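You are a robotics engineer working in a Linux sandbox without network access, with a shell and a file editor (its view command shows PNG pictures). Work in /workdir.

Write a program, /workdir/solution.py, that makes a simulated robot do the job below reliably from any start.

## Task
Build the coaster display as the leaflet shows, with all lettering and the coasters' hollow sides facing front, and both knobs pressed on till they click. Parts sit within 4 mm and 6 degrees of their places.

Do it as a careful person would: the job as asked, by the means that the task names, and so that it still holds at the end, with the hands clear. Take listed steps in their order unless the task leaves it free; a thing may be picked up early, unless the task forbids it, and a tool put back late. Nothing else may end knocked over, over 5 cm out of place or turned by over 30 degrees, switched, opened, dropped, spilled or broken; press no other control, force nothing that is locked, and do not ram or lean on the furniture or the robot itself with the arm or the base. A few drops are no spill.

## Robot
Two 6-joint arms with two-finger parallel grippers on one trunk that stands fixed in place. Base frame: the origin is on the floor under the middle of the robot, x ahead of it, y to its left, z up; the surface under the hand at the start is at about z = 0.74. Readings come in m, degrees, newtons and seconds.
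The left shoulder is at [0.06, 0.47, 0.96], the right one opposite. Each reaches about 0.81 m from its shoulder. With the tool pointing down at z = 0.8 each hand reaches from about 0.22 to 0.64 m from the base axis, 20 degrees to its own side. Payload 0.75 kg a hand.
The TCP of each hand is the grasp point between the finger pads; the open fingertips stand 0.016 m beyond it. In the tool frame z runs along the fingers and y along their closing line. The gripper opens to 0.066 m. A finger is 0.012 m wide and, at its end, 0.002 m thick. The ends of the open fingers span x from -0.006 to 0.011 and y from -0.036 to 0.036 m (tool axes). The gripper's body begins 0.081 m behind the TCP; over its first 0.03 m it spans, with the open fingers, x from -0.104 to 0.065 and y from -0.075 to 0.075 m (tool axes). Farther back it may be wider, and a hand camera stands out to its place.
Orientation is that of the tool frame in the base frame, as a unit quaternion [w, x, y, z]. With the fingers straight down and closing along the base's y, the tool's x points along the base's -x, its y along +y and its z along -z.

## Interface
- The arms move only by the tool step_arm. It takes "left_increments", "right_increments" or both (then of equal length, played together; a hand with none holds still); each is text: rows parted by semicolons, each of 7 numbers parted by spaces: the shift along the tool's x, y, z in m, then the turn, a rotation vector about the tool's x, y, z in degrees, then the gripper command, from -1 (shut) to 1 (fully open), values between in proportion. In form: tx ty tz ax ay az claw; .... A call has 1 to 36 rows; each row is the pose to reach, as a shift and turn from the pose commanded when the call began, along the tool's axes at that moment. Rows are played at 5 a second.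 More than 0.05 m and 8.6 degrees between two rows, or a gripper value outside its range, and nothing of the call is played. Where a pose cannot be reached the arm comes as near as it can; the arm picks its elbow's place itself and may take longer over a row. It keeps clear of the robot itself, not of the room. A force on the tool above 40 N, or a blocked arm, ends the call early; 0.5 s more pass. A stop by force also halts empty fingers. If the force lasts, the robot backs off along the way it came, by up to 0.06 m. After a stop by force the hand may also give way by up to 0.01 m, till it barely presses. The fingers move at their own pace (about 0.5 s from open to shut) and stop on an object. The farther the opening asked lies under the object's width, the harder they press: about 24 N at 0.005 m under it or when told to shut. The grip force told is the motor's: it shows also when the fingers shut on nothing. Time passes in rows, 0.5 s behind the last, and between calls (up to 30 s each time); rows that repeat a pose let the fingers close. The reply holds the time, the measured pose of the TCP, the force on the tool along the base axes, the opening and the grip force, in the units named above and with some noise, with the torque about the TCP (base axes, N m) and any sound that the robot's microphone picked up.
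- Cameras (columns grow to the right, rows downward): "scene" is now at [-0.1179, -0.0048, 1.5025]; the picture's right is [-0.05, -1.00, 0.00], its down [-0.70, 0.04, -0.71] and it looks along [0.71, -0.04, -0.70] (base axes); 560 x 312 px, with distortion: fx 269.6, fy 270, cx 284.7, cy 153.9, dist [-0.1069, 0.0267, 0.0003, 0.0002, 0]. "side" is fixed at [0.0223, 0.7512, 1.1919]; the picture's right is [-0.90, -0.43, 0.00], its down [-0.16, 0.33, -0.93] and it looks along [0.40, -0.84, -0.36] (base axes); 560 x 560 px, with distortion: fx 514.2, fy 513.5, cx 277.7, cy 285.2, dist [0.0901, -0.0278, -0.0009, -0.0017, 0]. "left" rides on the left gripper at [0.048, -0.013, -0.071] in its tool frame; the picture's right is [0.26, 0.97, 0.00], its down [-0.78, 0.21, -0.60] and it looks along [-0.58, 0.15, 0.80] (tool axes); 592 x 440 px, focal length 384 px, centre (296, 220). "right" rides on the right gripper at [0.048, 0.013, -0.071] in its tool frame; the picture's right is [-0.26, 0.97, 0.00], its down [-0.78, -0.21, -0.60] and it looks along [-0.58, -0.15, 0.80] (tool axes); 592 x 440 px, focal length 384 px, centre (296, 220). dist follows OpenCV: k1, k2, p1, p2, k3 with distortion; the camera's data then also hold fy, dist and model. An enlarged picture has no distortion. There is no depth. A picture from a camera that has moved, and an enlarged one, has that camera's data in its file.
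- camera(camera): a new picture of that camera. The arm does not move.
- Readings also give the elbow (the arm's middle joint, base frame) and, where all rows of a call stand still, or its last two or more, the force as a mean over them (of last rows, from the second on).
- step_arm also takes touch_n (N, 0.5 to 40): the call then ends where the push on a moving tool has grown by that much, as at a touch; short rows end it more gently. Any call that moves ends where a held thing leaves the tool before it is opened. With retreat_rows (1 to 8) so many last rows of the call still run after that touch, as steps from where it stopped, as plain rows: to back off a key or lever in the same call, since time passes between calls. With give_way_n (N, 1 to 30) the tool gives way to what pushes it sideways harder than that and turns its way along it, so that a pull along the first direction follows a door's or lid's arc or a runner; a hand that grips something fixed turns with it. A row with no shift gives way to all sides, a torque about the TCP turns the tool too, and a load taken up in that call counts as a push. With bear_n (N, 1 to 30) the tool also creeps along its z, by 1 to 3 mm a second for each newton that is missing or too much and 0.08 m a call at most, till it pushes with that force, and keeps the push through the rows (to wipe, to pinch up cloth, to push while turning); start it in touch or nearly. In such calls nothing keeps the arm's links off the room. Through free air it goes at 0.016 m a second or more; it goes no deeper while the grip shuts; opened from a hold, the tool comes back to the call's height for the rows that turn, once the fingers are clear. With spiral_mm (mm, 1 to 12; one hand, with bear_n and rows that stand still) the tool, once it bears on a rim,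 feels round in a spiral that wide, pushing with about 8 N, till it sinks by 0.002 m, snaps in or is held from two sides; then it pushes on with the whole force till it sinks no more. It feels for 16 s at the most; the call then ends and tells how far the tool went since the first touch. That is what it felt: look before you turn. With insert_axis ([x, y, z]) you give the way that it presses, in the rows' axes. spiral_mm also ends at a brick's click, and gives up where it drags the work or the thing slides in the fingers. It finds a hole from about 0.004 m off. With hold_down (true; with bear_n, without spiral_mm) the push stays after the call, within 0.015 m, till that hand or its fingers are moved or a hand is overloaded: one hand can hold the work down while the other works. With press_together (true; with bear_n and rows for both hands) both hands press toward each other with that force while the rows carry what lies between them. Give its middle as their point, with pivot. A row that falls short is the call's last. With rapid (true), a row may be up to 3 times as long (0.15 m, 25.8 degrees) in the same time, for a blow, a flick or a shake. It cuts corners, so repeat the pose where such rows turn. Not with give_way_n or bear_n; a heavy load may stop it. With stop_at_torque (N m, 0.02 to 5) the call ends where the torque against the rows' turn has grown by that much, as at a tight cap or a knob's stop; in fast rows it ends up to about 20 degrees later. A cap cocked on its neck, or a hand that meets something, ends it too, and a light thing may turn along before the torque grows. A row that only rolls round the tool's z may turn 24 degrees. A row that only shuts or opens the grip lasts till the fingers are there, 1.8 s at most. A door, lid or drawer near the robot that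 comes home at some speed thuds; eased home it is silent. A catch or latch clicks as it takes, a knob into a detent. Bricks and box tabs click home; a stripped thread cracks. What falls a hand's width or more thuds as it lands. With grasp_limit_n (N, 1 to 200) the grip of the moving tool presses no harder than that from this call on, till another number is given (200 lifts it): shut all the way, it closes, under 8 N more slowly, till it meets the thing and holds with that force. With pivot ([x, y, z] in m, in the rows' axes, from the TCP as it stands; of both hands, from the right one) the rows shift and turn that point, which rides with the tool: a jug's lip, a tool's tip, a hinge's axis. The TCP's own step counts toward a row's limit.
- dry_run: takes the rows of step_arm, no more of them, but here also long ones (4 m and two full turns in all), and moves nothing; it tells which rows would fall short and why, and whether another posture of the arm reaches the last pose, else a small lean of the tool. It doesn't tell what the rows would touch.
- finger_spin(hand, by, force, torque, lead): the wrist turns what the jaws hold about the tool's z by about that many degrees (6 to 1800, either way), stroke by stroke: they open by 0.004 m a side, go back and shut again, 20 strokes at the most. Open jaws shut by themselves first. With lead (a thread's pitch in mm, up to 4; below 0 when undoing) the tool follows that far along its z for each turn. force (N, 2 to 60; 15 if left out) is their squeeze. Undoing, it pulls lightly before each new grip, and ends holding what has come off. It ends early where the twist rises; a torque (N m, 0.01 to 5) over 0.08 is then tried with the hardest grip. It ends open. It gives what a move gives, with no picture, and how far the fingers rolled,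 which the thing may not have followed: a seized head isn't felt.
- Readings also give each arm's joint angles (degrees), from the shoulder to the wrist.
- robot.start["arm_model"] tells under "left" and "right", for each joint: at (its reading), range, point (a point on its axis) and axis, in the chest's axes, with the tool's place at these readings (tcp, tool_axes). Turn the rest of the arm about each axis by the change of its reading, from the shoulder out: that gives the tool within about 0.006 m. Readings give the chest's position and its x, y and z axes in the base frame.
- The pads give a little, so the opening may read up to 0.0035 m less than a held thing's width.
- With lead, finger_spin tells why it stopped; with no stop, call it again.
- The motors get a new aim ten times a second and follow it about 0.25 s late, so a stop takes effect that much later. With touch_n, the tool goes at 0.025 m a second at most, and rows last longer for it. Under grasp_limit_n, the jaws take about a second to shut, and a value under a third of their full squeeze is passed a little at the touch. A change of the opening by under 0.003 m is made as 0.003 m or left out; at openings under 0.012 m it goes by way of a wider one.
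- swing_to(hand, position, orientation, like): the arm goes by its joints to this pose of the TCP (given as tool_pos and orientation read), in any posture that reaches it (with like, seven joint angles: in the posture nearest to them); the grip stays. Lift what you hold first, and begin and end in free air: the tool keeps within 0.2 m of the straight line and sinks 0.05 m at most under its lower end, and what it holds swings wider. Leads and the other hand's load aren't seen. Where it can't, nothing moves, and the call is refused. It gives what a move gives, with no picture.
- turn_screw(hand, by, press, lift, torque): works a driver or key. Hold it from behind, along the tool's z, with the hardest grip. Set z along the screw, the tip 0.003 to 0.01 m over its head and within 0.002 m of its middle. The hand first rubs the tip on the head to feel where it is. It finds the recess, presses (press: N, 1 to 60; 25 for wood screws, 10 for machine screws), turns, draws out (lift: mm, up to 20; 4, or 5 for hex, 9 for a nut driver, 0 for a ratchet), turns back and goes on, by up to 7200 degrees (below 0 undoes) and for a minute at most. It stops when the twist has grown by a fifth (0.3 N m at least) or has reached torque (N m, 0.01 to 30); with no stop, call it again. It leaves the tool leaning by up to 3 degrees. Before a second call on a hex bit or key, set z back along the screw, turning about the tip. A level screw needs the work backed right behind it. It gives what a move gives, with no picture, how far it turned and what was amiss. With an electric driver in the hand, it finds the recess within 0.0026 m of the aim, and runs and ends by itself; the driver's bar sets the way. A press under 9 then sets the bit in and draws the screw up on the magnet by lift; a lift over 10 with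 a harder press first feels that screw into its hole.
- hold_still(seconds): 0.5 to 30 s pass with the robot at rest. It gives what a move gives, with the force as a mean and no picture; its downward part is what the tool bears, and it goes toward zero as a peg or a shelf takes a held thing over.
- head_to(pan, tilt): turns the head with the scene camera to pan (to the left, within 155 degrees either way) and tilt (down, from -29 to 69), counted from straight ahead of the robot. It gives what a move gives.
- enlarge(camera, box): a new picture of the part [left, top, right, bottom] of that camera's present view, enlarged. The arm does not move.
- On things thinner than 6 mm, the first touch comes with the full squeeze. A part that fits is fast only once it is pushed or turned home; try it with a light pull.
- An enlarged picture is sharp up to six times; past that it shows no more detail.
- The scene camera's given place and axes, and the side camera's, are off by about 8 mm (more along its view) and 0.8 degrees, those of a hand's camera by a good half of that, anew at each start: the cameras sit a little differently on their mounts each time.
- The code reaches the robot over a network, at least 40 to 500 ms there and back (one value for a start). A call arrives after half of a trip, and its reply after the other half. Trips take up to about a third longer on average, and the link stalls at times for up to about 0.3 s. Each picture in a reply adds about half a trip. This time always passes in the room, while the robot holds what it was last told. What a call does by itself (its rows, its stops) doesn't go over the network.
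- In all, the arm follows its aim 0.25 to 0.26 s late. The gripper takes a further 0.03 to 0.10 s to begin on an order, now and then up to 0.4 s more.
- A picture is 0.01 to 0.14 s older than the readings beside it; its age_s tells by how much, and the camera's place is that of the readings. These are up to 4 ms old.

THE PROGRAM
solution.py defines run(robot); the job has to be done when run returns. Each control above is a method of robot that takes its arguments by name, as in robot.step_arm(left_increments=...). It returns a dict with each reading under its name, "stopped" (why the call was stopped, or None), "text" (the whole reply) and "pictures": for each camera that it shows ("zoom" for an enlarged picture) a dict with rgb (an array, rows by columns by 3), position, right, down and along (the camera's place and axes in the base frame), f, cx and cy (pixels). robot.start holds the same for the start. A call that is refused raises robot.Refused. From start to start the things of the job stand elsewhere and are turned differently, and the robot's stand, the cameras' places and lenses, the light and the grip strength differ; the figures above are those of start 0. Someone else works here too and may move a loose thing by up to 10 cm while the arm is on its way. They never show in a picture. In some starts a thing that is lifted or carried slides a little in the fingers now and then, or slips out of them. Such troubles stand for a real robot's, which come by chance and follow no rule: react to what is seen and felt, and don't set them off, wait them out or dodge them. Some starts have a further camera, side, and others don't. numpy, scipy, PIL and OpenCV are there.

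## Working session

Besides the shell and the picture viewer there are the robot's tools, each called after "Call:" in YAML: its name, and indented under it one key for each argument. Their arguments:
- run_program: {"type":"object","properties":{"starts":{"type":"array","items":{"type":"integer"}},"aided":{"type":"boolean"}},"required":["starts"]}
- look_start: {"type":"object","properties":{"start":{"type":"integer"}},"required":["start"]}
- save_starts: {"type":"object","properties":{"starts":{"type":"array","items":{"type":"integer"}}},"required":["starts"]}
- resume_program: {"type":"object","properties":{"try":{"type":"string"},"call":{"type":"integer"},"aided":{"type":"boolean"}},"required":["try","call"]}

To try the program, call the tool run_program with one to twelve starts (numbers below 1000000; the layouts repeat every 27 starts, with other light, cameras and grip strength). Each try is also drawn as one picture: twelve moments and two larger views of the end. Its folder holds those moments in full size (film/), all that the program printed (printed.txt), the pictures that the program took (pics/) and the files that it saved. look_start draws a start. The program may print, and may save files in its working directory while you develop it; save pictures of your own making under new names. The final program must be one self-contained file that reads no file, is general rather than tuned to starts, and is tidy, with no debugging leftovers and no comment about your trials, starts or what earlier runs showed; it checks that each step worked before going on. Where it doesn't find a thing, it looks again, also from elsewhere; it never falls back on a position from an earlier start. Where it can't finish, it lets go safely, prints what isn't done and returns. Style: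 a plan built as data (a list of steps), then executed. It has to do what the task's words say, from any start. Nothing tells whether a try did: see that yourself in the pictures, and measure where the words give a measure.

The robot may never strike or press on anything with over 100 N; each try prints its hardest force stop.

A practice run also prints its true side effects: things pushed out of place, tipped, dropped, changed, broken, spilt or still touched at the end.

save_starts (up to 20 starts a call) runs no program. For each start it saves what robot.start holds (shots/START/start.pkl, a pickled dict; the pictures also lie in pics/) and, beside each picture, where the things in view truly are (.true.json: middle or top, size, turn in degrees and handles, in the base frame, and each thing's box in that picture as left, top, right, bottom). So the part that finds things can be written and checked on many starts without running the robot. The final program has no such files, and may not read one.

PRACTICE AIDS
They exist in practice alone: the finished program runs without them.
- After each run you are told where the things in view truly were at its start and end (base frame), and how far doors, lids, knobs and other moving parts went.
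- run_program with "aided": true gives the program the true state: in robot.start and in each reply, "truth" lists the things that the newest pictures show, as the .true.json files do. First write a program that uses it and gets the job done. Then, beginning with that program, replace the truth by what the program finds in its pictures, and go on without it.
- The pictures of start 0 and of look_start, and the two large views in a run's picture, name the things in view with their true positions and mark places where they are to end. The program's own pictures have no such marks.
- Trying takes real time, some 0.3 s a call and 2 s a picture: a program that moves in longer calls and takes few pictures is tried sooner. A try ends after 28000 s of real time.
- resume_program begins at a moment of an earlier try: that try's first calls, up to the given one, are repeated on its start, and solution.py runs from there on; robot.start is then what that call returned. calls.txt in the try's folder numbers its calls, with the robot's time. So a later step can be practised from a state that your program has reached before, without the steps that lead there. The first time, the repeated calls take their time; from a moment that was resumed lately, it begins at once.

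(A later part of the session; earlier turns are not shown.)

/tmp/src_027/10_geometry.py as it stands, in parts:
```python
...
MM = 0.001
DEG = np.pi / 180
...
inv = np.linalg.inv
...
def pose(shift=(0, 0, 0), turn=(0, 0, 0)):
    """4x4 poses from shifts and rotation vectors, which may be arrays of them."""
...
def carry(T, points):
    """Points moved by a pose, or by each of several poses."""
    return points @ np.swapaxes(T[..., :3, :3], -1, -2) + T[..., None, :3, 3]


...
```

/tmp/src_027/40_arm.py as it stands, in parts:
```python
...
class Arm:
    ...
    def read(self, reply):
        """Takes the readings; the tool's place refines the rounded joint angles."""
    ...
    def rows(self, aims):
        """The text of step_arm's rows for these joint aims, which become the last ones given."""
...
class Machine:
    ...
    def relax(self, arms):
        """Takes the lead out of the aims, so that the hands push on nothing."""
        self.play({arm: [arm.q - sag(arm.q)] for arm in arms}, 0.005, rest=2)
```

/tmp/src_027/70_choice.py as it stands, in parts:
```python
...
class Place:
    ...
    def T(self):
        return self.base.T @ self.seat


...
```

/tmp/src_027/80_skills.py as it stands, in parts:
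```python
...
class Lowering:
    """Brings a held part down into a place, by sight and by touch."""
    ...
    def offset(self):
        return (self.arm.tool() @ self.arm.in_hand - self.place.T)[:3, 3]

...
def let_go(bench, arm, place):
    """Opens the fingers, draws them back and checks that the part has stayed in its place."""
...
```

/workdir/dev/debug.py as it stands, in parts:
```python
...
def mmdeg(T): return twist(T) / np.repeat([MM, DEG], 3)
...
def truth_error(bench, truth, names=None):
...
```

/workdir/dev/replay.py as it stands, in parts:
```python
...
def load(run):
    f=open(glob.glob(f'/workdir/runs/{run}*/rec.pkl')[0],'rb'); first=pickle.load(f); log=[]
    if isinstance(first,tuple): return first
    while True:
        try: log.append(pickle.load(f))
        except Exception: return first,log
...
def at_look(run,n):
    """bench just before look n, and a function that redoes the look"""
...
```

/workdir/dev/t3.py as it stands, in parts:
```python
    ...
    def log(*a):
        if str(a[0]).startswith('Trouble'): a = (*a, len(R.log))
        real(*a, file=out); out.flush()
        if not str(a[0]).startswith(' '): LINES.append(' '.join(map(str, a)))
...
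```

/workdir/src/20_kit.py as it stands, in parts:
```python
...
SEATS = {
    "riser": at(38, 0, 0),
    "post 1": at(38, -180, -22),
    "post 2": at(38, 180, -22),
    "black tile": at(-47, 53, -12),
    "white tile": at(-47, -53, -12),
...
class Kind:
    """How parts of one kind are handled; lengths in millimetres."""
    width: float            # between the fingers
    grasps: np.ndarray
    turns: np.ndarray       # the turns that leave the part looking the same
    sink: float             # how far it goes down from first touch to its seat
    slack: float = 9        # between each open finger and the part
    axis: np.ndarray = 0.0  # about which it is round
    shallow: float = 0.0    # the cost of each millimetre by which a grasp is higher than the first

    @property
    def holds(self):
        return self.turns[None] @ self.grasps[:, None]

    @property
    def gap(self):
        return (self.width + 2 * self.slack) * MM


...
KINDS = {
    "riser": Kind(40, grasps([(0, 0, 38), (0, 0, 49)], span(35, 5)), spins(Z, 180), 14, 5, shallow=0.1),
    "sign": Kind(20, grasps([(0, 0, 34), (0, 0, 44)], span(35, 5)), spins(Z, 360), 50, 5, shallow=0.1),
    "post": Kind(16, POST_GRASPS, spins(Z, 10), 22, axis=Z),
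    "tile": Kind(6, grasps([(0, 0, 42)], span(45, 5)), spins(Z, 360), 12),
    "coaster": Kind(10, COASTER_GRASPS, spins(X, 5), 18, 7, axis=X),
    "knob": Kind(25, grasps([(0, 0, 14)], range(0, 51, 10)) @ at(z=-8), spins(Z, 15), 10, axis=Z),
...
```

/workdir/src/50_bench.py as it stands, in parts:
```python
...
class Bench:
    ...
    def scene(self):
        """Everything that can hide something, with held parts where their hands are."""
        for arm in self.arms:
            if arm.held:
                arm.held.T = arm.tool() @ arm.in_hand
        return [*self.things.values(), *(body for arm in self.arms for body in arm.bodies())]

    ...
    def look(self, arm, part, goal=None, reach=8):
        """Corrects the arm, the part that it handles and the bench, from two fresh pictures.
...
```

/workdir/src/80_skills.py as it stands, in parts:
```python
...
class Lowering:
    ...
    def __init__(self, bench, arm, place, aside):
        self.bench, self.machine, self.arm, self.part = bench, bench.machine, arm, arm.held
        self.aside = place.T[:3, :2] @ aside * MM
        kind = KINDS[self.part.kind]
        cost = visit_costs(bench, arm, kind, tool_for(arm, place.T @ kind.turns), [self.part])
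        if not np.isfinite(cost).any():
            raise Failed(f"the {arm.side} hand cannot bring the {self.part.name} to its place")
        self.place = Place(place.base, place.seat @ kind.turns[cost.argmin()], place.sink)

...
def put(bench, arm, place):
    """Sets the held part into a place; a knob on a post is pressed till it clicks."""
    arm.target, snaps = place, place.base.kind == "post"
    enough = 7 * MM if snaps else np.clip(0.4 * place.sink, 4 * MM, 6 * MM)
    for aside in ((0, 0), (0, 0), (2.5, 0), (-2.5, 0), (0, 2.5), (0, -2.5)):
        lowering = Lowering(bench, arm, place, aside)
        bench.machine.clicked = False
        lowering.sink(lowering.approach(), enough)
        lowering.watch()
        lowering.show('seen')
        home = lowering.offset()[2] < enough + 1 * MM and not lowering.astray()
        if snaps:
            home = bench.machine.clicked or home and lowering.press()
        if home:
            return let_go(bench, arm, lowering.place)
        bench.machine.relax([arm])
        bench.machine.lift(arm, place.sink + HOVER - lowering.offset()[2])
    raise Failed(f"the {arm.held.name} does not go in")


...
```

View /workdir/dev/a.png

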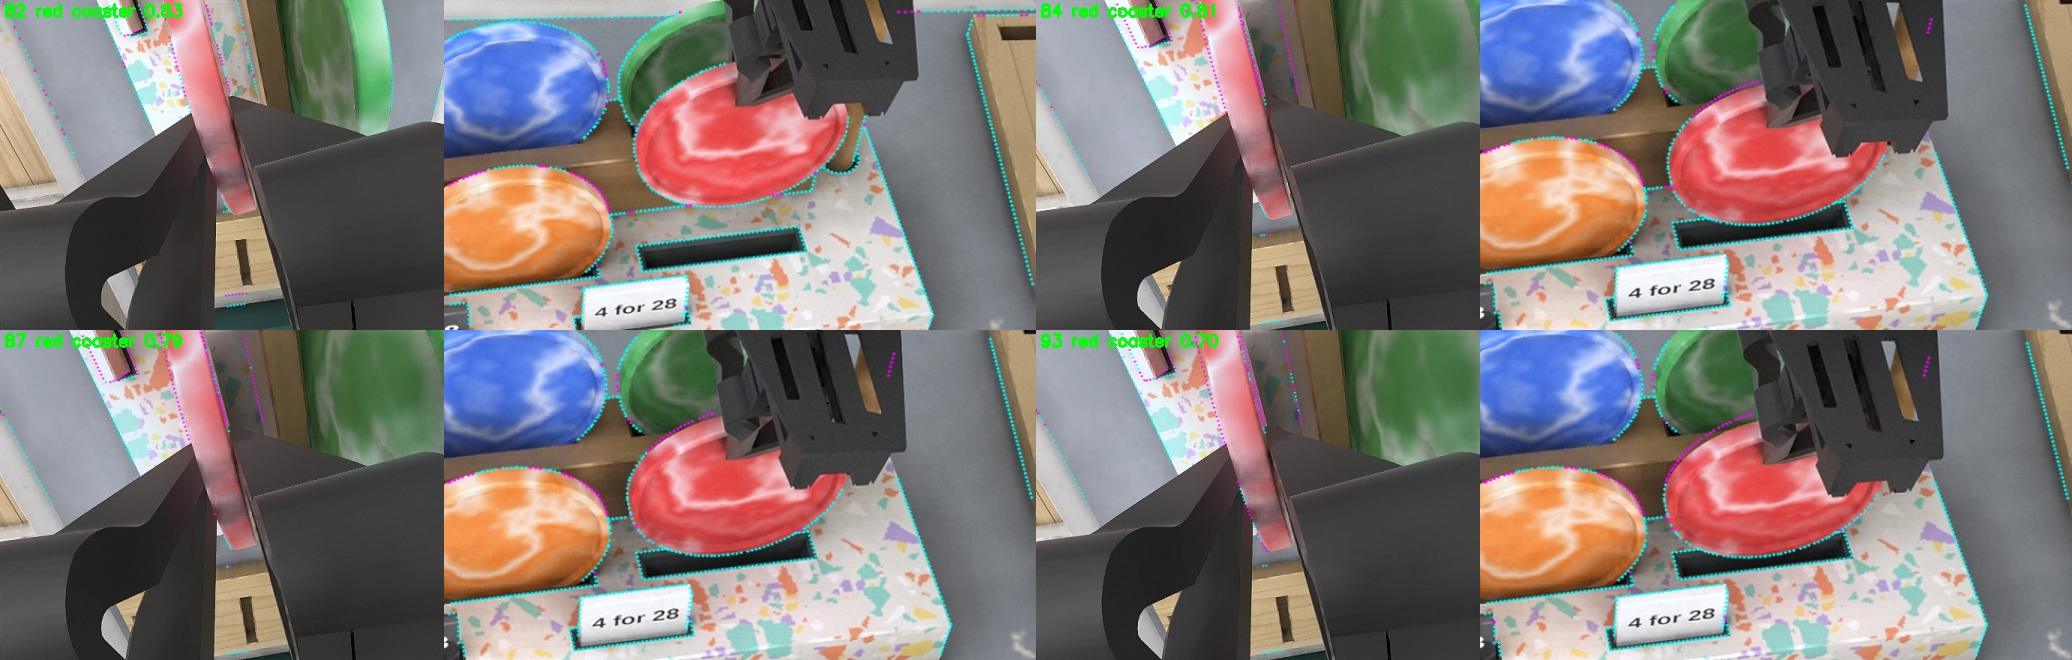

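```bash
cd /workdir; cat > dev/terr.py <<'E'
exec(open('/workdir/dev/replay.py').read())
# usage: terr.py run n1 n2 ... : model error of the part and plinth against the truth, before and after each look
run=sys.argv[1]
for n in sys.argv[2:]:
    b,arm,part,a,k=at_look(run,int(n)); R=b.machine.robot
    b.scene(); tr=R.log[R.i+1][2].get('truth') or R.log[R.i][2].get('truth')
    e0=truth_error(b,tr,[part.name,'plinth'])
    r=b.look(arm,part,*a,**k)
    print(n,'%.2f'%r,e0,'->',truth_error(b,tr,[part.name,'plinth']), 'q',arm.q/DEG, 'inhand',mmdeg(arm.in_hand@arm.hold) if arm.held else '')
E
python dev/terr.py 027_start69 $(seq 74 102) | cut -c1-220
```

```text
74 0.70 orange(1 1 -0) plinth(-1 1 5) -> orange(1 1 -0) plinth(-0 1 5) q [ 23.43  -6.55 132.41   6.33  44.74 109.89] inhand 
75 0.87 orange(0 0 0) plinth(-0 1 5) -> orange(1 0 0) plinth(-0 1 5) q [ 24.1   -4.09 133.36   5.89  42.72 110.93] inhand [ 0.21 -0.37 -0.34  0.08  0.07 -0.3 ]
76 0.48 orange(-0 1 1) plinth(-0 1 5) -> orange(4 -0 0) plinth(3 0 5) q [ 56.42  34.98  65.13   1.85  69.58 138.81] inhand [-0.11 -0.47  0.4   0.1   0.08 -0.28]
77 0.62 orange(3 1 0) plinth(3 0 5) -> orange(5 0 0) plinth(4 0 5) q [ 56.81  36.56  68.26   1.48  65.78 139.49] inhand [-0.14 -0.37  0.96  0.06  0.1  -0.2 ]
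78 0.60 orange(4 0 -1) plinth(4 0 5) -> orange(3 -0 -1) plinth(2 -0 5) q [ 56.81  38.42  70.02   1.79  62.   139.17] inhand [-0.29 -0.17  1.31  0.39  0.12 -0.33]
79 0.52 orange(3 -3 -0) plinth(2 -0 5) -> orange(2 0 -0) plinth(1 0 5) q [ 56.84  34.85  68.26   1.93  67.62 139.16] inhand 
80 0.93 redcoa(1 0 -1) plinth(1 0 5) -> redcoa(1 0 -1) plinth(0 1 5) q [12.98 18.08 99.4   7.05 53.19 99.37] inhand 
81 0.98 redcoa(-0 0 -0) plinth(0 1 5) -> redcoa(0 0 0) plinth(0 1 5) q [13.21 20.01 99.44  6.69 52.77 99.98] inhand [ 0.42 -0.28 -0.09  0.46  0.06 -0.31]
82 0.83 redcoa(1 1 1) plinth(0 1 5) -> redcoa(1 1 -0) plinth(-0 1 5) q [ 47.45  19.99  90.47   2.78  58.96 129.58] inhand [-0.21 -0.76  1.    0.16  0.08 -0.33]
83 0.82 redcoa(-1 1 -1) plinth(-0 1 5) -> redcoa(0 1 2) plinth(1 1 5) q [ 47.85  22.43  91.72   2.69  56.51 130.04] inhand [ 0.12 -0.34 -0.47  1.87  0.14 -0.75]
84 0.81 redcoa(-1 3 2) plinth(1 1 5) -> redcoa(-0 1 3) plinth(1 1 5) q [ 48.2   22.38  94.32   1.21  52.09 131.5 ] inhand [-1.34 -0.29 -1.64  1.93  0.17 -0.44]
85 0.81 redcoa(-0 1 1) plinth(1 1 5) -> redcoa(0 1 3) plinth(1 1 5) q [ 48.24  20.82  91.75   1.2   57.3  131.42] inhand [-1.45 -0.2  -2.38  1.69  0.22 -0.72]
86 0.75 redcoa(-0 0 2) plinth(1 1 5) -> redcoa(0 0 3) plinth(1 1 5) q [ 48.41  22.4   92.84   1.54  54.43 131.44] inhand [-1.56 -0.11 -2.65  2.01  0.27 -0.54]
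87 0.79 redcoa(-1 1 3) plinth(1 1 5) -> redcoa(0 1 4) plinth(1 1 5) q [ 48.46  22.63  93.96   1.1   52.23 131.68] inhand [-1.38 -0.18 -2.51  1.94  0.3  -0.42]
88 0.81 redcoa(-0 0 1) plinth(1 1 5) -> redcoa(1 1 3) plinth(1 1 5) q [ 48.4   21.18  91.22   1.16  57.41 131.38] inhand [-1.49 -0.15 -2.72  1.63  0.34 -0.54]
89 0.80 redcoa(-1 1 4) plinth(1 1 5) -> redcoa(-0 0 4) plinth(1 1 5) q [ 48.23  22.54  92.5    1.49  54.43 131.15] inhand [-1.89 -0.29 -2.06  2.05  0.37 -0.41]
90 0.71 redcoa(-1 1 1) plinth(1 1 5) -> redcoa(0 1 3) plinth(1 1 5) q [ 48.43  23.12  93.24   1.    52.51 131.57] inhand [-1.69 -0.07 -3.29  2.15  0.42 -0.52]
91 0.76 redcoa(0 1 2) plinth(1 1 5) -> redcoa(3 1 3) plinth(3 1 5) q [ 48.55  20.38  92.28   0.84  56.24 131.83] inhand [-1.93 -0.15 -4.03  1.77  0.47 -0.62]
92 0.73 redcoa(2 1 3) plinth(3 1 5) -> redcoa(1 1 4) plinth(1 1 5) q [ 48.78  22.08  93.38   1.31  54.33 131.95] inhand [-1.91 -0.1  -3.49  2.09  0.5  -0.24]
93 0.70 redcoa(0 0 4) plinth(1 1 5) -> redcoa(1 0 5) plinth(1 1 5) q [ 48.87  22.32  94.61   0.46  51.8  132.12] inhand [-1.14 -0.11 -4.35  2.19  0.54 -0.34]
94 0.71 redcoa(-1 1 2) plinth(1 1 5) -> redcoa(-1 1 5) plinth(1 1 5) q [ 48.89  21.16  91.3    0.4   57.38 131.86] inhand [-1.27 -0.12 -5.12  1.86  0.6  -0.59]
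95 0.69 redcoa(-2 2 5) plinth(1 1 5) -> redcoa(-1 1 5) plinth(1 1 5) q [ 48.87  22.56  92.87   0.96  54.12 132.05] inhand [-1.26 -0.14 -5.26  2.07  0.64 -0.34]
96 0.69 redcoa(-1 2 5) plinth(1 1 5) -> redcoa(-0 1 5) plinth(1 1 5) q [ 49.09  23.21  93.28   0.63  51.69 131.9 ] inhand [-2.13 -0.26 -4.84  1.94  0.69 -0.56]
slide red coaster 207 [155.31 141.78 157.78 141.61 133.1 ] [ 1.52 -0.17 -4.13  0.04 -2.02 -0.94]
97 0.76 redcoa(-1 1 2) plinth(1 1 5) -> redcoa(2 1 -0) plinth(1 1 5) q [ 48.66  20.76  91.67   0.91  57.51 131.81] inhand [-2.95 -0.56 -0.59 -0.64  0.76 -0.16]
98 0.71 redcoa(0 1 -1) plinth(1 1 5) -> redcoa(-0 1 3) plinth(1 1 5) q [ 47.77  23.34  90.3    2.64  57.63 129.64] inhand [-2.56 -0.17 -3.61  1.61  0.83 -0.78]
99 0.71 redcoa(-1 1 2) plinth(1 1 5) -> redcoa(-1 1 4) plinth(1 1 5) q [ 48.56  23.15  93.27   1.01  52.86 131.58] inhand [-2.08 -0.   -4.72  2.16  0.88 -0.57]
100 0.98 redcoa(-1 -0 3) plinth(1 1 5) -> redcoa(1 -0 1) plinth(0 1 5) q [ 11.6   17.59 100.9   11.36  49.92  96.62] inhand [-2.24 -0.12 -2.94  0.25  0.9  -0.3 ]
101 0.98 redcoa(-1 0 1) plinth(0 1 5) -> redcoa(0 -0 1) plinth(0 1 5) q [ 11.33  20.74 100.57  12.05  50.06  95.61] inhand [-2.33 -0.16 -2.4   0.01  0.92 -0.27]
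102 0.97 redcoa(-0 1 -1) plinth(-1 1 5) -> redcoa(0 1 0) plinth(-1 1 5) q [ 11.2   21.82 101.24  12.87  47.53  94.8 ] inhand [-3.05 -0.18 -2.85 -0.1   0.93 -0.07]
```

```bash
cd /workdir; cat > /tmp/t.py <<'E'
exec(open('/workdir/dev/replay.py').read())
run=sys.argv[1]
for n in sys.argv[2:]:
    b,arm,part,a,k=at_look(run,int(n)); R=b.machine.robot
    b.scene(); tr=R.log[R.i+1][2].get('truth') or R.log[R.i][2].get('truth')
    p=[t for t in tr if 'plinth' in t['name']][0]; c=[t for t in tr if part.name.split()[0]+' display' in t['name']][0]
    P=pose([*p['centre'][:2],.791],Z*np.radians((p['yaw']+180)%180-90))
    b.look(arm,part,*a,**k)
    if n==sys.argv[2]: print(p,c)
    print(n,(carry(inv(P),np.array([c['centre']]))[0]-SEATS[part.name][:3,3])/MM,c['yaw']-p['yaw'],mmdeg(inv(b['plinth'].T@SEATS[part.name])@part.T)[:3], mmdeg(inv(P)@b['plinth'].T))
E
python /tmp/t.py 027_start69 82 83 84 86 87 89 90 92 93 96 99| cut -c1-420
```

```text
{'name': 'terrazzo display plinth', 'centre': [0.371, -0.009, 0.777], 'size': [0.4, 0.13, 0.056], 'yaw': -82.0, 'tilt': 0, 'foot_top_z': [0.749, 0.805]} {'name': 'red display coaster', 'centre': [0.378, -0.116, 0.876], 'size': [0.1, 0.1, 0.01], 'yaw': -82.0, 'tilt': 91, 'foot_top_z': [0.823, 0.929]}
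82 [ 3.04 -0.93 53.  ] 0.0 [ 4.17 -1.64 53.04] [-8.54 -2.34 -0.23 -0.07  0.01 -0.29]
83 [ 1.2   0.34 28.  ] 0.0 [ 0.31  0.03 30.45] [-8.73 -2.17 -0.25 -0.07  0.01 -0.2 ]
84 [ 3.89 -2.06 17.  ] -1.0 [ 2.72 -2.43 20.53] [-8.72 -2.15 -0.26 -0.07  0.01 -0.18]
86 [ 1.2   0.34 24.  ] -1.0 [ 0.59 -0.4  27.42] [-8.77 -2.15 -0.27 -0.07  0.01 -0.17]
87 [ 3.18  0.06 17.  ] -1.0 [ 2.2  -0.2  20.87] [-8.66 -2.13 -0.27 -0.07  0.01 -0.18]
89 [ 4.17 -0.08 23.  ] -1.0 [ 3.02 -0.7  27.19] [-8.65 -2.14 -0.29 -0.07  0.02 -0.19]
90 [ 5.3   0.77 18.  ] -1.0 [ 4.56  0.73 21.57] [-8.61 -2.12 -0.3  -0.07  0.02 -0.17]
92 [-1.91 -0.24 24.  ] -1.0 [-2.39 -0.51 28.61] [-8.67 -2.11 -0.31 -0.07  0.02 -0.19]
93 [ 1.2   0.34 17.  ] -1.0 [ 0.18 -0.18 22.42] [-8.59 -2.09 -0.31 -0.07  0.02 -0.16]
96 [ 5.    5.86 17.  ] 0.0 [ 3.32  5.55 22.01] [-8.4  -2.07 -0.32 -0.07  0.02 -0.18]
99 [ 4.17 -0.08 18.  ] -1.0 [ 2.28  0.22 22.38] [-8.29 -2.13 -0.33 -0.08  0.03 -0.18]
```

```bash
cd /workdir; sed -n '/^red coaster/,/^sign/p' runs/027_start69/log.txt | cut -c1-130 | tail -n +91 | head -60; python /tmp/t.py 027_start69 108 109 110 111 112 2>&1| cut -c1-200; python dev/terr.py 027_start69 108 109 | cut -c1-220
```

```text
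   seen [ 4.39  1.76 17.67  0.27 -0.99 -0.25] [-0.5 -0.7  7.8]
   look 103 red coaster 0.98 part [ 0.82 -0.42 -0.52 -0.08 -0.26  0.01] arm [ 0.75 -0.2  -0.53]
   look 104 red coaster 0.98 part [ 0.58 -0.1   0.51 -0.1   0.1   0.24] arm [ 0.59 -0.11  0.74]
   entry [-0.01  2.33 20.37  0.07  0.28 -0.28] [-2.1  0.4  0.6]
   18 [ 0.4   2.09 17.78  0.02  0.23 -0.13] [1.  0.6 0.9]
   15 [ 0.67  1.93 16.89  0.01  0.07 -0.07] [-0.9 -0.6  4.4]
   12 [ 1.19  1.94 16.75  0.02 -0.08  0.02] [-1.6 -1.4  8.6]
   wiggle [ 1.47  2.07 16.59  0.26 -0.25 -0.18] [-0.4 -0.8 10.2]
   wiggle [ 1.42  2.04 16.7   0.33 -0.33  0.1 ] [-2.2  0.   9.5]
   wiggle [ 1.7   2.31 16.51  0.28 -0.49 -0.17] [-3.  -0.1 10.5]
   wiggle [ 1.62  3.06 16.24  0.35 -0.54 -0.07] [-2.1  0.5  9.2]
   wiggle [ 1.63  2.89 16.25  0.28 -0.54 -0.2 ] [-0.9 -0.5  9.8]
   look 105 red coaster 0.98 part [ 1.01 -0.84  1.25 -0.14 -0.1  -0.09] arm [ 0.94 -0.32  0.69]
   seen [ 2.61  2.06 17.5   0.14 -0.64 -0.29] [-0.9 -0.5  9.8]
   look 106 red coaster 0.98 part [ 0.93 -0.16  0.16 -0.06 -0.08  0.17] arm [ 0.92 -0.1  -0.03]
   look 107 red coaster 0.98 part [-0.33 -0.82 -0.83 -0.27 -0.    0.17] arm [-0.25 -0.37  0.27]
   entry [ 1.29  1.63 20.79 -0.09  0.21  0.26] [-0.3 -0.5  0.5]
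   18 [ 0.69  1.3  18.66 -0.14  0.48  0.23] [-0.5 -1.3  0.3]
   15 [ 1.59  1.25 16.06 -0.09  0.41  0.11] [-2.2 -0.3  3.8]
   12 [ 3.18  1.53 16.25 -0.05  0.01  0.1 ] [-0.9 -0.5  6.2]
   wiggle [ 3.25  2.12 16.08  0.27 -0.14  0.06] [-3.3 -0.2  6.1]
   wiggle [ 3.04  2.14 15.97  0.18 -0.16  0.18] [-4.7 -0.7  6.9]
   wiggle [ 3.07  2.13 16.04  0.27 -0.21  0.05] [-2.8 -0.7  5.3]
   wiggle [ 3.35  2.33 15.92  0.26 -0.27  0.1 ] [-3.7 -1.6  8.2]
   wiggle [ 3.41  2.2  15.84  0.35 -0.24 -0.13] [-3.2 -0.3  6.5]
   look 108 red coaster 0.96 part [ 0.87 -0.6   1.55 -0.14 -0.03 -0.05] arm [ 0.73 -0.3   0.4 ]
   seen [ 3.99  1.61 17.39  0.21 -0.27 -0.2 ] [-3.2 -0.3  6.5]
   look 109 red coaster 0.98 part [ 0.64 -0.23  0.22 -0.07  0.27  0.22] arm [ 0.81 -0.26  0.04]
   look 110 red coaster 0.97 part [ 1.08 -0.43  0.13 -0.07 -0.53 -0.16] arm [ 0.76 -0.19 -0.09]
   entry [-4.25  0.61 20.02 -0.27  0.47  0.02] [-2.9 -1.8  0.9]
   18 [-2.66  1.62 18.97  0.03  0.13  0.33] [-0.5  0.2  0.6]
   15 [-2.02  1.17 15.66 -0.09  0.11  0.34] [-2.  -0.1 -0.8]
   12 [-0.73  0.66 13.58 -0.24 -0.06  0.23] [-0.2 -0.2  0.4]
   9 [-0.73  1.45 10.49  0.02  0.02  0.13] [-0.5  0.   2.4]
   6 [-0.46  1.33  8.33  0.05  0.03  0.11] [-0.6  0.6  1.8]
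   -1 [-0.45 -0.05  0.48 -0.1  -0.05  0.21] [0.2 0.3 1. ]
   -4 [-0.32 -0.08  0.09 -0.11 -0.08  0.2 ] [-2.2 -1.1  6.9]
   look 111 red coaster 0.97 part [ 0.43 -0.27  0.27 -0.17  0.15  0.12] arm [ 0.53 -0.49  0.62]
   seen [-0.04 -0.31  0.36 -0.28  0.07  0.32] [-2.2 -1.1  6.9]
   look 112 red coaster 0.90 part [-0.19 -0.54  0.02  0.    0.03 -0.  ] arm [1.14 0.06 0.18]
  left 0.896098 [-0.28 -0.55  0.02  0.    0.03 -0.02]
   follow board 0.64 0.62 [-6.5   0.07  0.    0.    0.   -0.5 ]
   follow sign 0.88 0.88 [-0.03 -3.   -0.    0.    0.    0.  ]
   follow plinth 0.83 0.56 [-1.49  0.2  -0.    0.05 -0.02  0.  ]
   follow knob 1 0.96 0.95 [0. 0. 0. 0. 0. 0.]
   follow knob 2 0.99 0.99 [ 0.  0. -0.  0.  0.  0.]
red coaster right 0.15 988
   look 113 red coaster 0.93 part [ 0.08  0.11  0.06  0.   -0.13  0.02] arm [ 1.51 -0.31  0.25]
  grip 0.0062 [-0.27 -1.35  1.88  0.4   0.08  0.31]
   look 114 red coaster 0.98 part [-0.85  0.34  0.   -0.06 -0.15  0.31] arm [ 0.7   0.26 -0.07]
   follow plinth 0.84 0.57 [ 0.    0.    0.    0.05 -0.02  0.5 ]
   look 115 red coaster 0.76 part [ 0.55 -0.98 -1.69 -0.15 -0.17 -0.17] arm [ 0.64 -0.14 -0.6 ]
   look 116 red coaster 0.72 part [-0.69  0.29  4.57  0.09  2.72  0.85] arm [ 0.91 -0.23  1.36]
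   entry [-0.02  0.61 21.35 -0.27  0.54 -0.12] [1.9 1.8 5.8]
   21 [ 0.83  1.03 21.17 -0.09  0.33 -0.22] [-0.4  0.   5.8]
   wiggle [ 0.1   3.46 21.1   0.16 -0.14  0.16] [1.1 1.3 5.5]
   wiggle [ 0.73  2.26 21.12  0.15 -0.04  0.01] [1.3 1.3 4.7]
   18 [ 1.12  2.47 20.97  0.24 -0.16  0.11] [-0.5  0.2  8.3]
   wiggle [ 0.69  3.09 20.9   0.28 -0.4   0.01] [-1.4 -0.4  5.7]
   wiggle [ 0.75  2.33 20.95  0.32 -0.37  0.15] [-2.2 -1.2  5.7]
{'name': 'terrazzo display plinth', 'centre': [0.372, -0.009, 0.777], 'size': [0.4, 0.13, 0.056], 'yaw': -82.0, 'tilt': 0, 'foot_top_z': [0.749, 0.805]} {'name': 'red display coaster', 'centre': [0.49
108 [  86.89 -244.98   -7.  ] -8.0 [  87.7  -245.59   -6.02] [-8.55 -1.99 -0.33 -0.05  0.02 -0.43]
109 [  84.77 -245.69   24.  ] -8.0 [  86.   -246.94   24.67] [-8.5  -2.   -0.33 -0.05  0.02 -0.41]
110 [  79.68 -245.98    3.  ] -8.0 [  80.48 -246.51    3.15] [-8.56 -1.96 -0.33 -0.05  0.02 -0.43]
111 [  82.93 -244.42  -23.  ] -7.0 [  83.6  -245.52  -23.14] [-8.36 -2.02 -0.33 -0.05  0.02 -0.44]
112 [  82.79 -245.41  -23.  ] -7.0 [  83.47 -245.7   -23.5 ] [-8.33 -2.01 -0.33 -0.05  0.02 -0.45]
108 0.96 redcoa(-1 1 -1) plinth(-1 1 5) -> redcoa(0 0 1) plinth(-1 1 5) q [ 11.28  22.42 100.33  12.83  48.7   94.89] inhand [-4.13 -0.22 -3.36 -0.26  0.96 -0.  ]
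109 0.98 redcoa(0 0 0) plinth(-1 1 5) -> redcoa(1 -0 1) plinth(-1 1 5) q [11.24 19.26 98.62 11.92 53.6  95.91] inhand [-4.05 -0.17 -3.52  0.06  0.97 -0.18]
```

```bash
cd /workdir; cat > dev/entry.py <<'E'
import glob,re,sys,numpy as np
kind=sys.argv[1]; lo=float(sys.argv[2]); rows=[]
for f in sorted(glob.glob('/workdir/runs/0[23]*/log.txt')):
    if int(f.split('/')[3][:3])<int(sys.argv[3]): continue
    name=None; cur=None
    for l in open(f):
        if not l.startswith(' '): name=l.strip(); continue
        if not name or kind not in name: continue
        m=re.match(r'\s+(entry|-?\d+|wiggle|seen) \[([^\]]*)\]',l)
        if not m: continue
        v=np.array(m[2].split(),float)
        if m[1]=='entry': cur=[(m[1],v)]
        elif cur is not None:
            cur.append((m[1],v))
            if m[1]=='seen':
                w=[x for t,x in cur if t=='wiggle' and x[2]>lo]
                near=min((x for t,x in cur if t not in('wiggle','seen')),key=lambda x:abs(x[2]-lo-7))
                rows.append((f.split('/')[3],name.split()[0],name.split()[-3][0],near,len(w),v[2])); cur=None
print(len(rows),'stalled',sum(r[4]>0 for r in rows),'failed',sum(r[5]>lo for r in rows))
for x in range(-5,6):
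    s=[r for r in rows if round(r[3][0])==x]
    if s: print(x,len(s),'wiggled',sum(r[4]>0 for r in s),'failed',sum(r[5]>lo for r in s))
if len(sys.argv)>4:
    for r in rows:
        if r[4]: print(*r[:3],r[3].round(1),*r[4:])
E
python dev/entry.py coaster 11 24 v | cut -c1-120
```

```text
157 stalled 33 failed 22
-3 2 wiggled 0 failed 0
-2 2 wiggled 0 failed 0
-1 18 wiggled 1 failed 1
0 63 wiggled 3 failed 1
1 47 wiggled 9 failed 9
2 19 wiggled 14 failed 6
3 5 wiggled 5 failed 4
5 1 wiggled 1 failed 1
026_start63 yellow r [ 2.8  6.8 18.3  0.6 -0.5 -0. ] 1 3.73
026_start72 green r [ 1.1  1.5 17.8  0.8 -0.8  0.1] 5 18.35
026_start72 green r [ 1.5  1.2 17.6  0.2 -0.3 -0. ] 5 18.12
026_start72 green r [ 2.2 -0.2 17.7 -0.1  0.   0.1] 1 0.1
027_start56 yellow r [ 0.  10.  17.9  0.4 -0.1  0.2] 2 -1.0
027_start67 blue r [ 2.5  1.4 18.1 -0.1 -0.2  0. ] 4 3.46
027_start67 green r [ 2.9 -1.  17.6  0.4 -0.8 -0. ] 5 17.61
027_start67 green r [ 2.  -1.6 18.2 -0.3 -0.1  0.1] 5 17.61
027_start67 green r [ 2.2 -2.9 17.6 -0.4  0.2  0.2] 5 17.68
027_start67 yellow r [ 2.   7.  18.9  0.2 -0.3  0.3] 3 -1.38
027_start67 orange r [ 1.9 -0.1 18.7 -0.2  0.2  0. ] 5 16.47
027_start67 orange r [ 1.9  0.4 18.6  0.1 -0.1  0.2] 4 6.39
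027_start69 green r [ 0.9  2.8 17.1  0.6 -0.6  0. ] 5 18.05
027_start69 red r [ 2.8  0.1 19.8  0.3 -0.5 -0. ] 5 20.53
027_start69 red r [ 1.   0.6 20.8  0.2  0.   0.1] 5 20.87
027_start69 red r [ 4.8  0.1 19.7  0.2 -0.3 -0.1] 5 21.57
027_start69 red r [-1.4  0.2 21.4  0.3 -0.1 -0.1] 5 22.42
027_start69 red r [ 1.   3.9 22.   0.4 -0.3  0.3] 2 22.01
027_start69 slide 0 [ 2.6 -1.1 20.8  0.4 -0.2  0.2] 5 22.38
027_start69 Trouble: g [ 2.8  1.8 17.4 -0.1 -0.3  0. ] 5 17.67
027_start69 Trouble: g [ 0.4  2.1 17.8  0.   0.2 -0.1] 5 17.5
027_start69 Trouble: g [ 0.7  1.3 18.7 -0.1  0.5  0.2] 5 17.39
027_start69 red r [ 1.1  2.5 21.   0.2 -0.2  0.1] 5 17.88
027_start71 green r [ 1.8  0.5 17.8  0.5 -0.5  0.1] 5 18.34
027_start71 yellow r [ 2.   6.  17.4 -0.1 -0.1  0.1] 3 -0.6
027_start71 red r [ 2.4 -2.1 18.1 -0.1 -0.1 -0.1] 1 -1.84
027_start79 green r [ 1.   0.7 17.7  0.5 -0.5  0. ] 5 18.08
027_start79 green r [ 1.2 -0.4 17.6  0.1 -0.3  0.1] 5 17.91
027_start79 green r [ 2.2 -0.3 18.2  0.1 -0.1  0. ] 5 17.86
027_start79 yellow r [ 2.   6.7 16.6  0.3 -0.4  0.2] 3 -0.48
027_start79 red r [ 2.2  0.5 17.2  0.2 -0.1  0.1] 5 17.58
027_start79 red r [ 1.9 -1.8 18.3 -0.  -0.3  0. ] 1 -0.51
027_start80 yellow r [ 0.2 -1.2 17.9 -0.  -0.   0.2] 4 9.78
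```

```bash
cd /workdir; python dev/entry.py tile 7 24 v | cut -c1-120;  python dev/entry.py post 14 24 v | cut -c1-120; python dev/entry.py riser 8 24 v | cut -c1-120; python dev/entry.py sign 42 24 v | cut -c1-120;python dev/entry.py knob 6 24 v | cut -c1-120
```

```text
53 stalled 18 failed 7
-2 3 wiggled 0 failed 0
-1 7 wiggled 2 failed 1
0 18 wiggled 6 failed 2
1 13 wiggled 3 failed 0
2 9 wiggled 5 failed 2
3 2 wiggled 1 failed 1
4 1 wiggled 1 failed 1
025_start64 white l [ 0.8 -1.2 14.8  0.   0.2  0. ] 1 3.91
025_start70 white l [ 2.9 -1.4 14.1 -0.4 -0.4 -0.1] 5 10.93
025_start70 white l [-1.   0.2 12.9 -0.   0.2 -0.2] 1 0.35
025_start76 white l [ 0.6  0.7 11.8  0.3 -0.1 -0.5] 4 1.12
025_start76 black l [ 1.8  0.3 12.6  0.1 -0.  -0. ] 3 -0.95
025_start78 white l [ 0.7 -0.2 13.  -0.1 -0.2  0. ] 1 3.74
026_start65 white l [-0.  -1.8 14.5 -0.2  0.  -0.2] 3 -0.32
026_start66 black l [ 0.5 -0.2 14.9  0.1  0.2  0.1] 1 -0.19
026_start73 white l [ 1.6 -0.8 13.2 -0.  -0.3 -0.2] 3 0.01
026_start73 black l [ 2.5 -2.  13.3 -0.5 -0.4 -0.1] 5 12.25
027_start56 white l [-0.2 -1.1  9.5  0.2  0.3 -0.1] 1 -0.48
027_start56 black l [ 1.9 -0.9 13.8 -0.4 -0.2  0. ] 5 12.55
027_start61 white l [ 0.4 -0.2 13.6  0.1 -0.  -0. ] 2 -0.84
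027_start69 white l [ 0.2 -3.8 15.6 -0.7 -0.1 -0.1] 5 10.09
027_start71 white l [ 2.2 -1.5 15.1 -0.5 -0.2  0. ] 3 0.22
027_start74 white l [ 3.6 -2.1 13.4 -0.4 -0.5  0. ] 5 11.51
027_start77 white l [ 0.2 -2.3 14.2 -0.2 -0.1 -0.3] 5 11.92
027_start77 black l [-0.7 -1.9 13.2 -0.   0.1 -0.1] 5 7.59
51 stalled 4 failed 1
-2 1 wiggled 0 failed 0
-1 8 wiggled 0 failed 0
0 18 wiggled 0 failed 0
1 14 wiggled 0 failed 0
2 8 wiggled 3 failed 1
3 1 wiggled 0 failed 0
4 1 wiggled 1 failed 0
025_start64 post l [ 3.6 -1.2 22.3 -0.7 -0.9  0.3] 1 -0.08
025_start78 post l [ 2.1  4.6 21.7  1.1 -0.6  0.1] 4 10.84
026_start66 post l [ 2.5  4.1 22.7  0.8 -0.4  0.1] 5 22.55
027_start77 post l [ 2.4 -2.2 22.3 -0.8 -0.6  0.3] 2 -0.07
46 stalled 11 failed 1
-3 1 wiggled 0 failed 0
-2 1 wiggled 0 failed 0
-1 9 wiggled 2 failed 0
0 19 wiggled 5 failed 1
1 14 wiggled 2 failed 0
2 2 wiggled 2 failed 0
024_start59 riser l [ 0.3 -1.6 15.  -0.   0.2  0. ] 1 -0.02
024_start68 riser r [ 1.4  0.9 15.8  0.4 -0.1 -0.2] 2 0.52
025_start64 riser r [ 0.4  1.1 15.6  0.3 -0.2 -0. ] 1 0.18
025_start76 riser r [ 1.9  1.3 16.2  0.5 -0.4 -0.1] 1 0.02
026_start60 riser l [-0.7  2.3 16.1  0.2 -0.1  0. ] 1 -0.06
026_start66 riser l [-0.8  2.  14.9  0.3  0.1  0. ] 2 0.22
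026_start72 riser l [ 0.  -1.3 15.6 -0.2  0.  -0.1] 2 -0.18
027_start56 riser l [ 1.6 -2.  14.7 -0.2 -0.1  0.2] 1 0.04
027_start69 riser l [ 1.1 -1.6 16.1 -0.3 -0.2  0. ] 2 -0.1
027_start71 riser r [ 0.3 -2.2 15.2 -0.3 -0.   0.1] 3 0.09
027_start77 riser l [ 0.1  0.4 15.9  0.   0.1  0.1] 5 10.37
43 stalled 0 failed 0
-1 14 wiggled 0 failed 0
0 19 wiggled 0 failed 0
1 9 wiggled 0 failed 0
2 1 wiggled 0 failed 0
86 stalled 0 failed 0
-5 1 wiggled 0 failed 0
-3 6 wiggled 0 failed 0
-2 6 wiggled 0 failed 0
-1 16 wiggled 0 failed 0
0 38 wiggled 0 failed 0
1 14 wiggled 0 failed 0
2 2 wiggled 0 failed 0
3 2 wiggled 0 failed 0
5 1 wiggled 0 failed 0
```

```bash
cd /workdir; cat > dev/ed.py <<'E'
def sub(f,a,b,n=1):
    import glob
    f=glob.glob('/workdir/src/'+f+'*')[0]
    s=open(f).read(); assert s.count(a)>=1,(f,a); open(f,'w').write(s.replace(a,b,n))
def cut(f,a,b,new=''):
    import glob
    f=glob.glob('/workdir/src/'+f+'*')[0]
    s=open(f).read(); i=s.index(a); j=s.index(b,i) if b else len(s); open(f,'w').write(s[:i]+new+s[j:])
E
python - <<'E'
exec(open('/workdir/dev/ed.py').read())
sub('20','''    shallow: float = 0.0    # the cost''','''    ahead: float = 0.0      # how far in front of its place it goes in best
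    shallow: float = 0.0    # the cost''')
sub('20','18, 7, axis=X)','18, 7, axis=X, ahead=1.3)')
sub('80','''        self.aside = place.T[:3, :2] @ aside * MM
''','''        self.aside = aside * [1, 1, 0]
''')
sub('80','''    for aside in ((0, 0), (0, 0), (2.5, 0), (-2.5, 0), (0, 2.5), (0, -2.5)):
        lowering = Lowering(bench, arm, place, aside)
''','''    drift, ahead = np.zeros(3), KINDS[arm.held.kind].ahead
    for probe in np.array([0 * X, 0 * X, -X, X, Y, -Y]) * 2.5:
        lowering = Lowering(bench, arm, place, place.T[:3, :3] @ (probe - ahead * X) * MM - drift)
''')
sub('80','''            return let_go(bench, arm, lowering.place)
        bench.machine.relax([arm])
''','''            return let_go(bench, arm, lowering.place)
        drift = np.clip(lowering.offset() - lowering.aside, -2 * MM, 2 * MM)
        bench.machine.relax([arm])
''')
E
cat > /tmp/t.py <<'E'
exec(open('/workdir/dev/replay.py').read())
s,log=load('027_start56')
for i,(n,k,r) in enumerate(log):
    if r.get('stopped'): print(i,n,r['stopped'],r['text'][-600:])
print(len(log))
E
python /tmp/t.py; tail -30 runs/027_start56/log.txt | cut -c1-150
```

```text
752 step_arm stopped in row 7 (right hand): the held thing left the tool; the commanded pose is now the measured one s: [0.4375, -0.4708, 0.9977]
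right_orientation: [-0.277, 0.026, 0.961, -0.001]
right_wrist_force: [1.0, -0.4, -1.9]
right_moment: [0.03, 0.09, 0.0]
right_opening: 0.0
right_grasp_force: 24.9
right_joint angles: [-0.4, 26.2, 0.0, 70.7, 0.6, 115.2, 2.7]
right_elbow: [0.246, -0.4712, 1.203]
right joints allow a turn about the tool's z of: [170.0, -170.0]
chest position: [0.0001, 0.0001, 0.96]
chest axes: [[1.0, 0.0, 0.0], [0.0, 1.0, 0.0], [0.0, 0.0, 1.0]]
head pan, tilt: [0.0, 52.1]
heard: thud
stopped in row 7 (right hand): the held thing left the tool; the commanded pose is now the measured one
860
   follow sign 0.92 0.90 [-3.5  0.1  0.   0.   0.   0. ]
   follow plinth 0.83 0.54 [-0.    0.    0.   -0.01 -0.02  0.  ]
   follow knob 1 1.00 0.97 [ 0. -0. -0. -0.  0. -0.]
   follow knob 2 1.00 1.00 [ 1.5  -0.02 -0.   -0.    0.    0.  ]
   follow sign 0.91 0.90 [-3.5  0.1 -0.   0.  -0.   0. ]
sign right 0.22 795
   follow sign 0.96 0.94 [-3.5  0.1 -0.   0.  -0.   0.5]
   look 86 sign 0.60 part [-0.02  0.02 -0.   -0.   -0.   -0.  ] arm [-0.04 -1.11 -0.17]
   follow sign 0.78 0.86 [-3.37  4.6   0.    0.   -0.    0.5 ]
  grip 0.0 [ 0.02 -0.43  0.68  0.13  0.22  0.02]
Trouble: the right hand did not close on the sign. 810
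   follow board 0.69 0.69 [ 0.  -0.   0.  -0.   0.   0.5]
   follow sign 0.91 0.89 [-2.98 18.59  0.    0.   -0.   -0.  ]
   follow plinth 0.83 0.55 [ 0.    0.    0.   -0.01 -0.02 -0.  ]
   follow knob 1 0.99 0.99 [ 0. -0.  0. -0.  0.  0.]
   follow knob 2 1.00 1.00 [-0. -0.  0. -0.  0. -0.]
   follow sign 0.91 0.90 [-3.5  0.1 -0.   0.  -0.   0. ]
sign right 0.22 828
   follow sign 0.98 0.94 [-3.58 -2.9  -0.    0.   -0.    0.  ]
   look 87 sign 0.59 part [-0.    0.03  0.   -0.   -0.    0.01] arm [-0.47 -0.72 -0.12]
   follow sign 0.73 0.84 [-1.99  0.56  0.    0.   -0.    0.5 ]
  grip 0.0 [ 0.19 -0.05  1.05  0.03  0.4  -0.  ]
Trouble: the right hand did not close on the sign. 843
   follow board 0.69 0.68 [-0.  -0.   0.  -0.   0.   0.5]
   follow sign 0.91 0.89 [-4.47 18.63  0.    0.   -0.   -0.  ]
   follow plinth 0.83 0.55 [ 0.   -0.    0.   -0.01 -0.02 -0.  ]
   follow knob 1 0.99 0.99 [ 0.  0.  0. -0.  0.  0.]
   follow knob 2 1.00 0.99 [ 0.  0.  0. -0.  0. -0.]
UNDONE mount ('sign',)
 cpu 125.268987259
```

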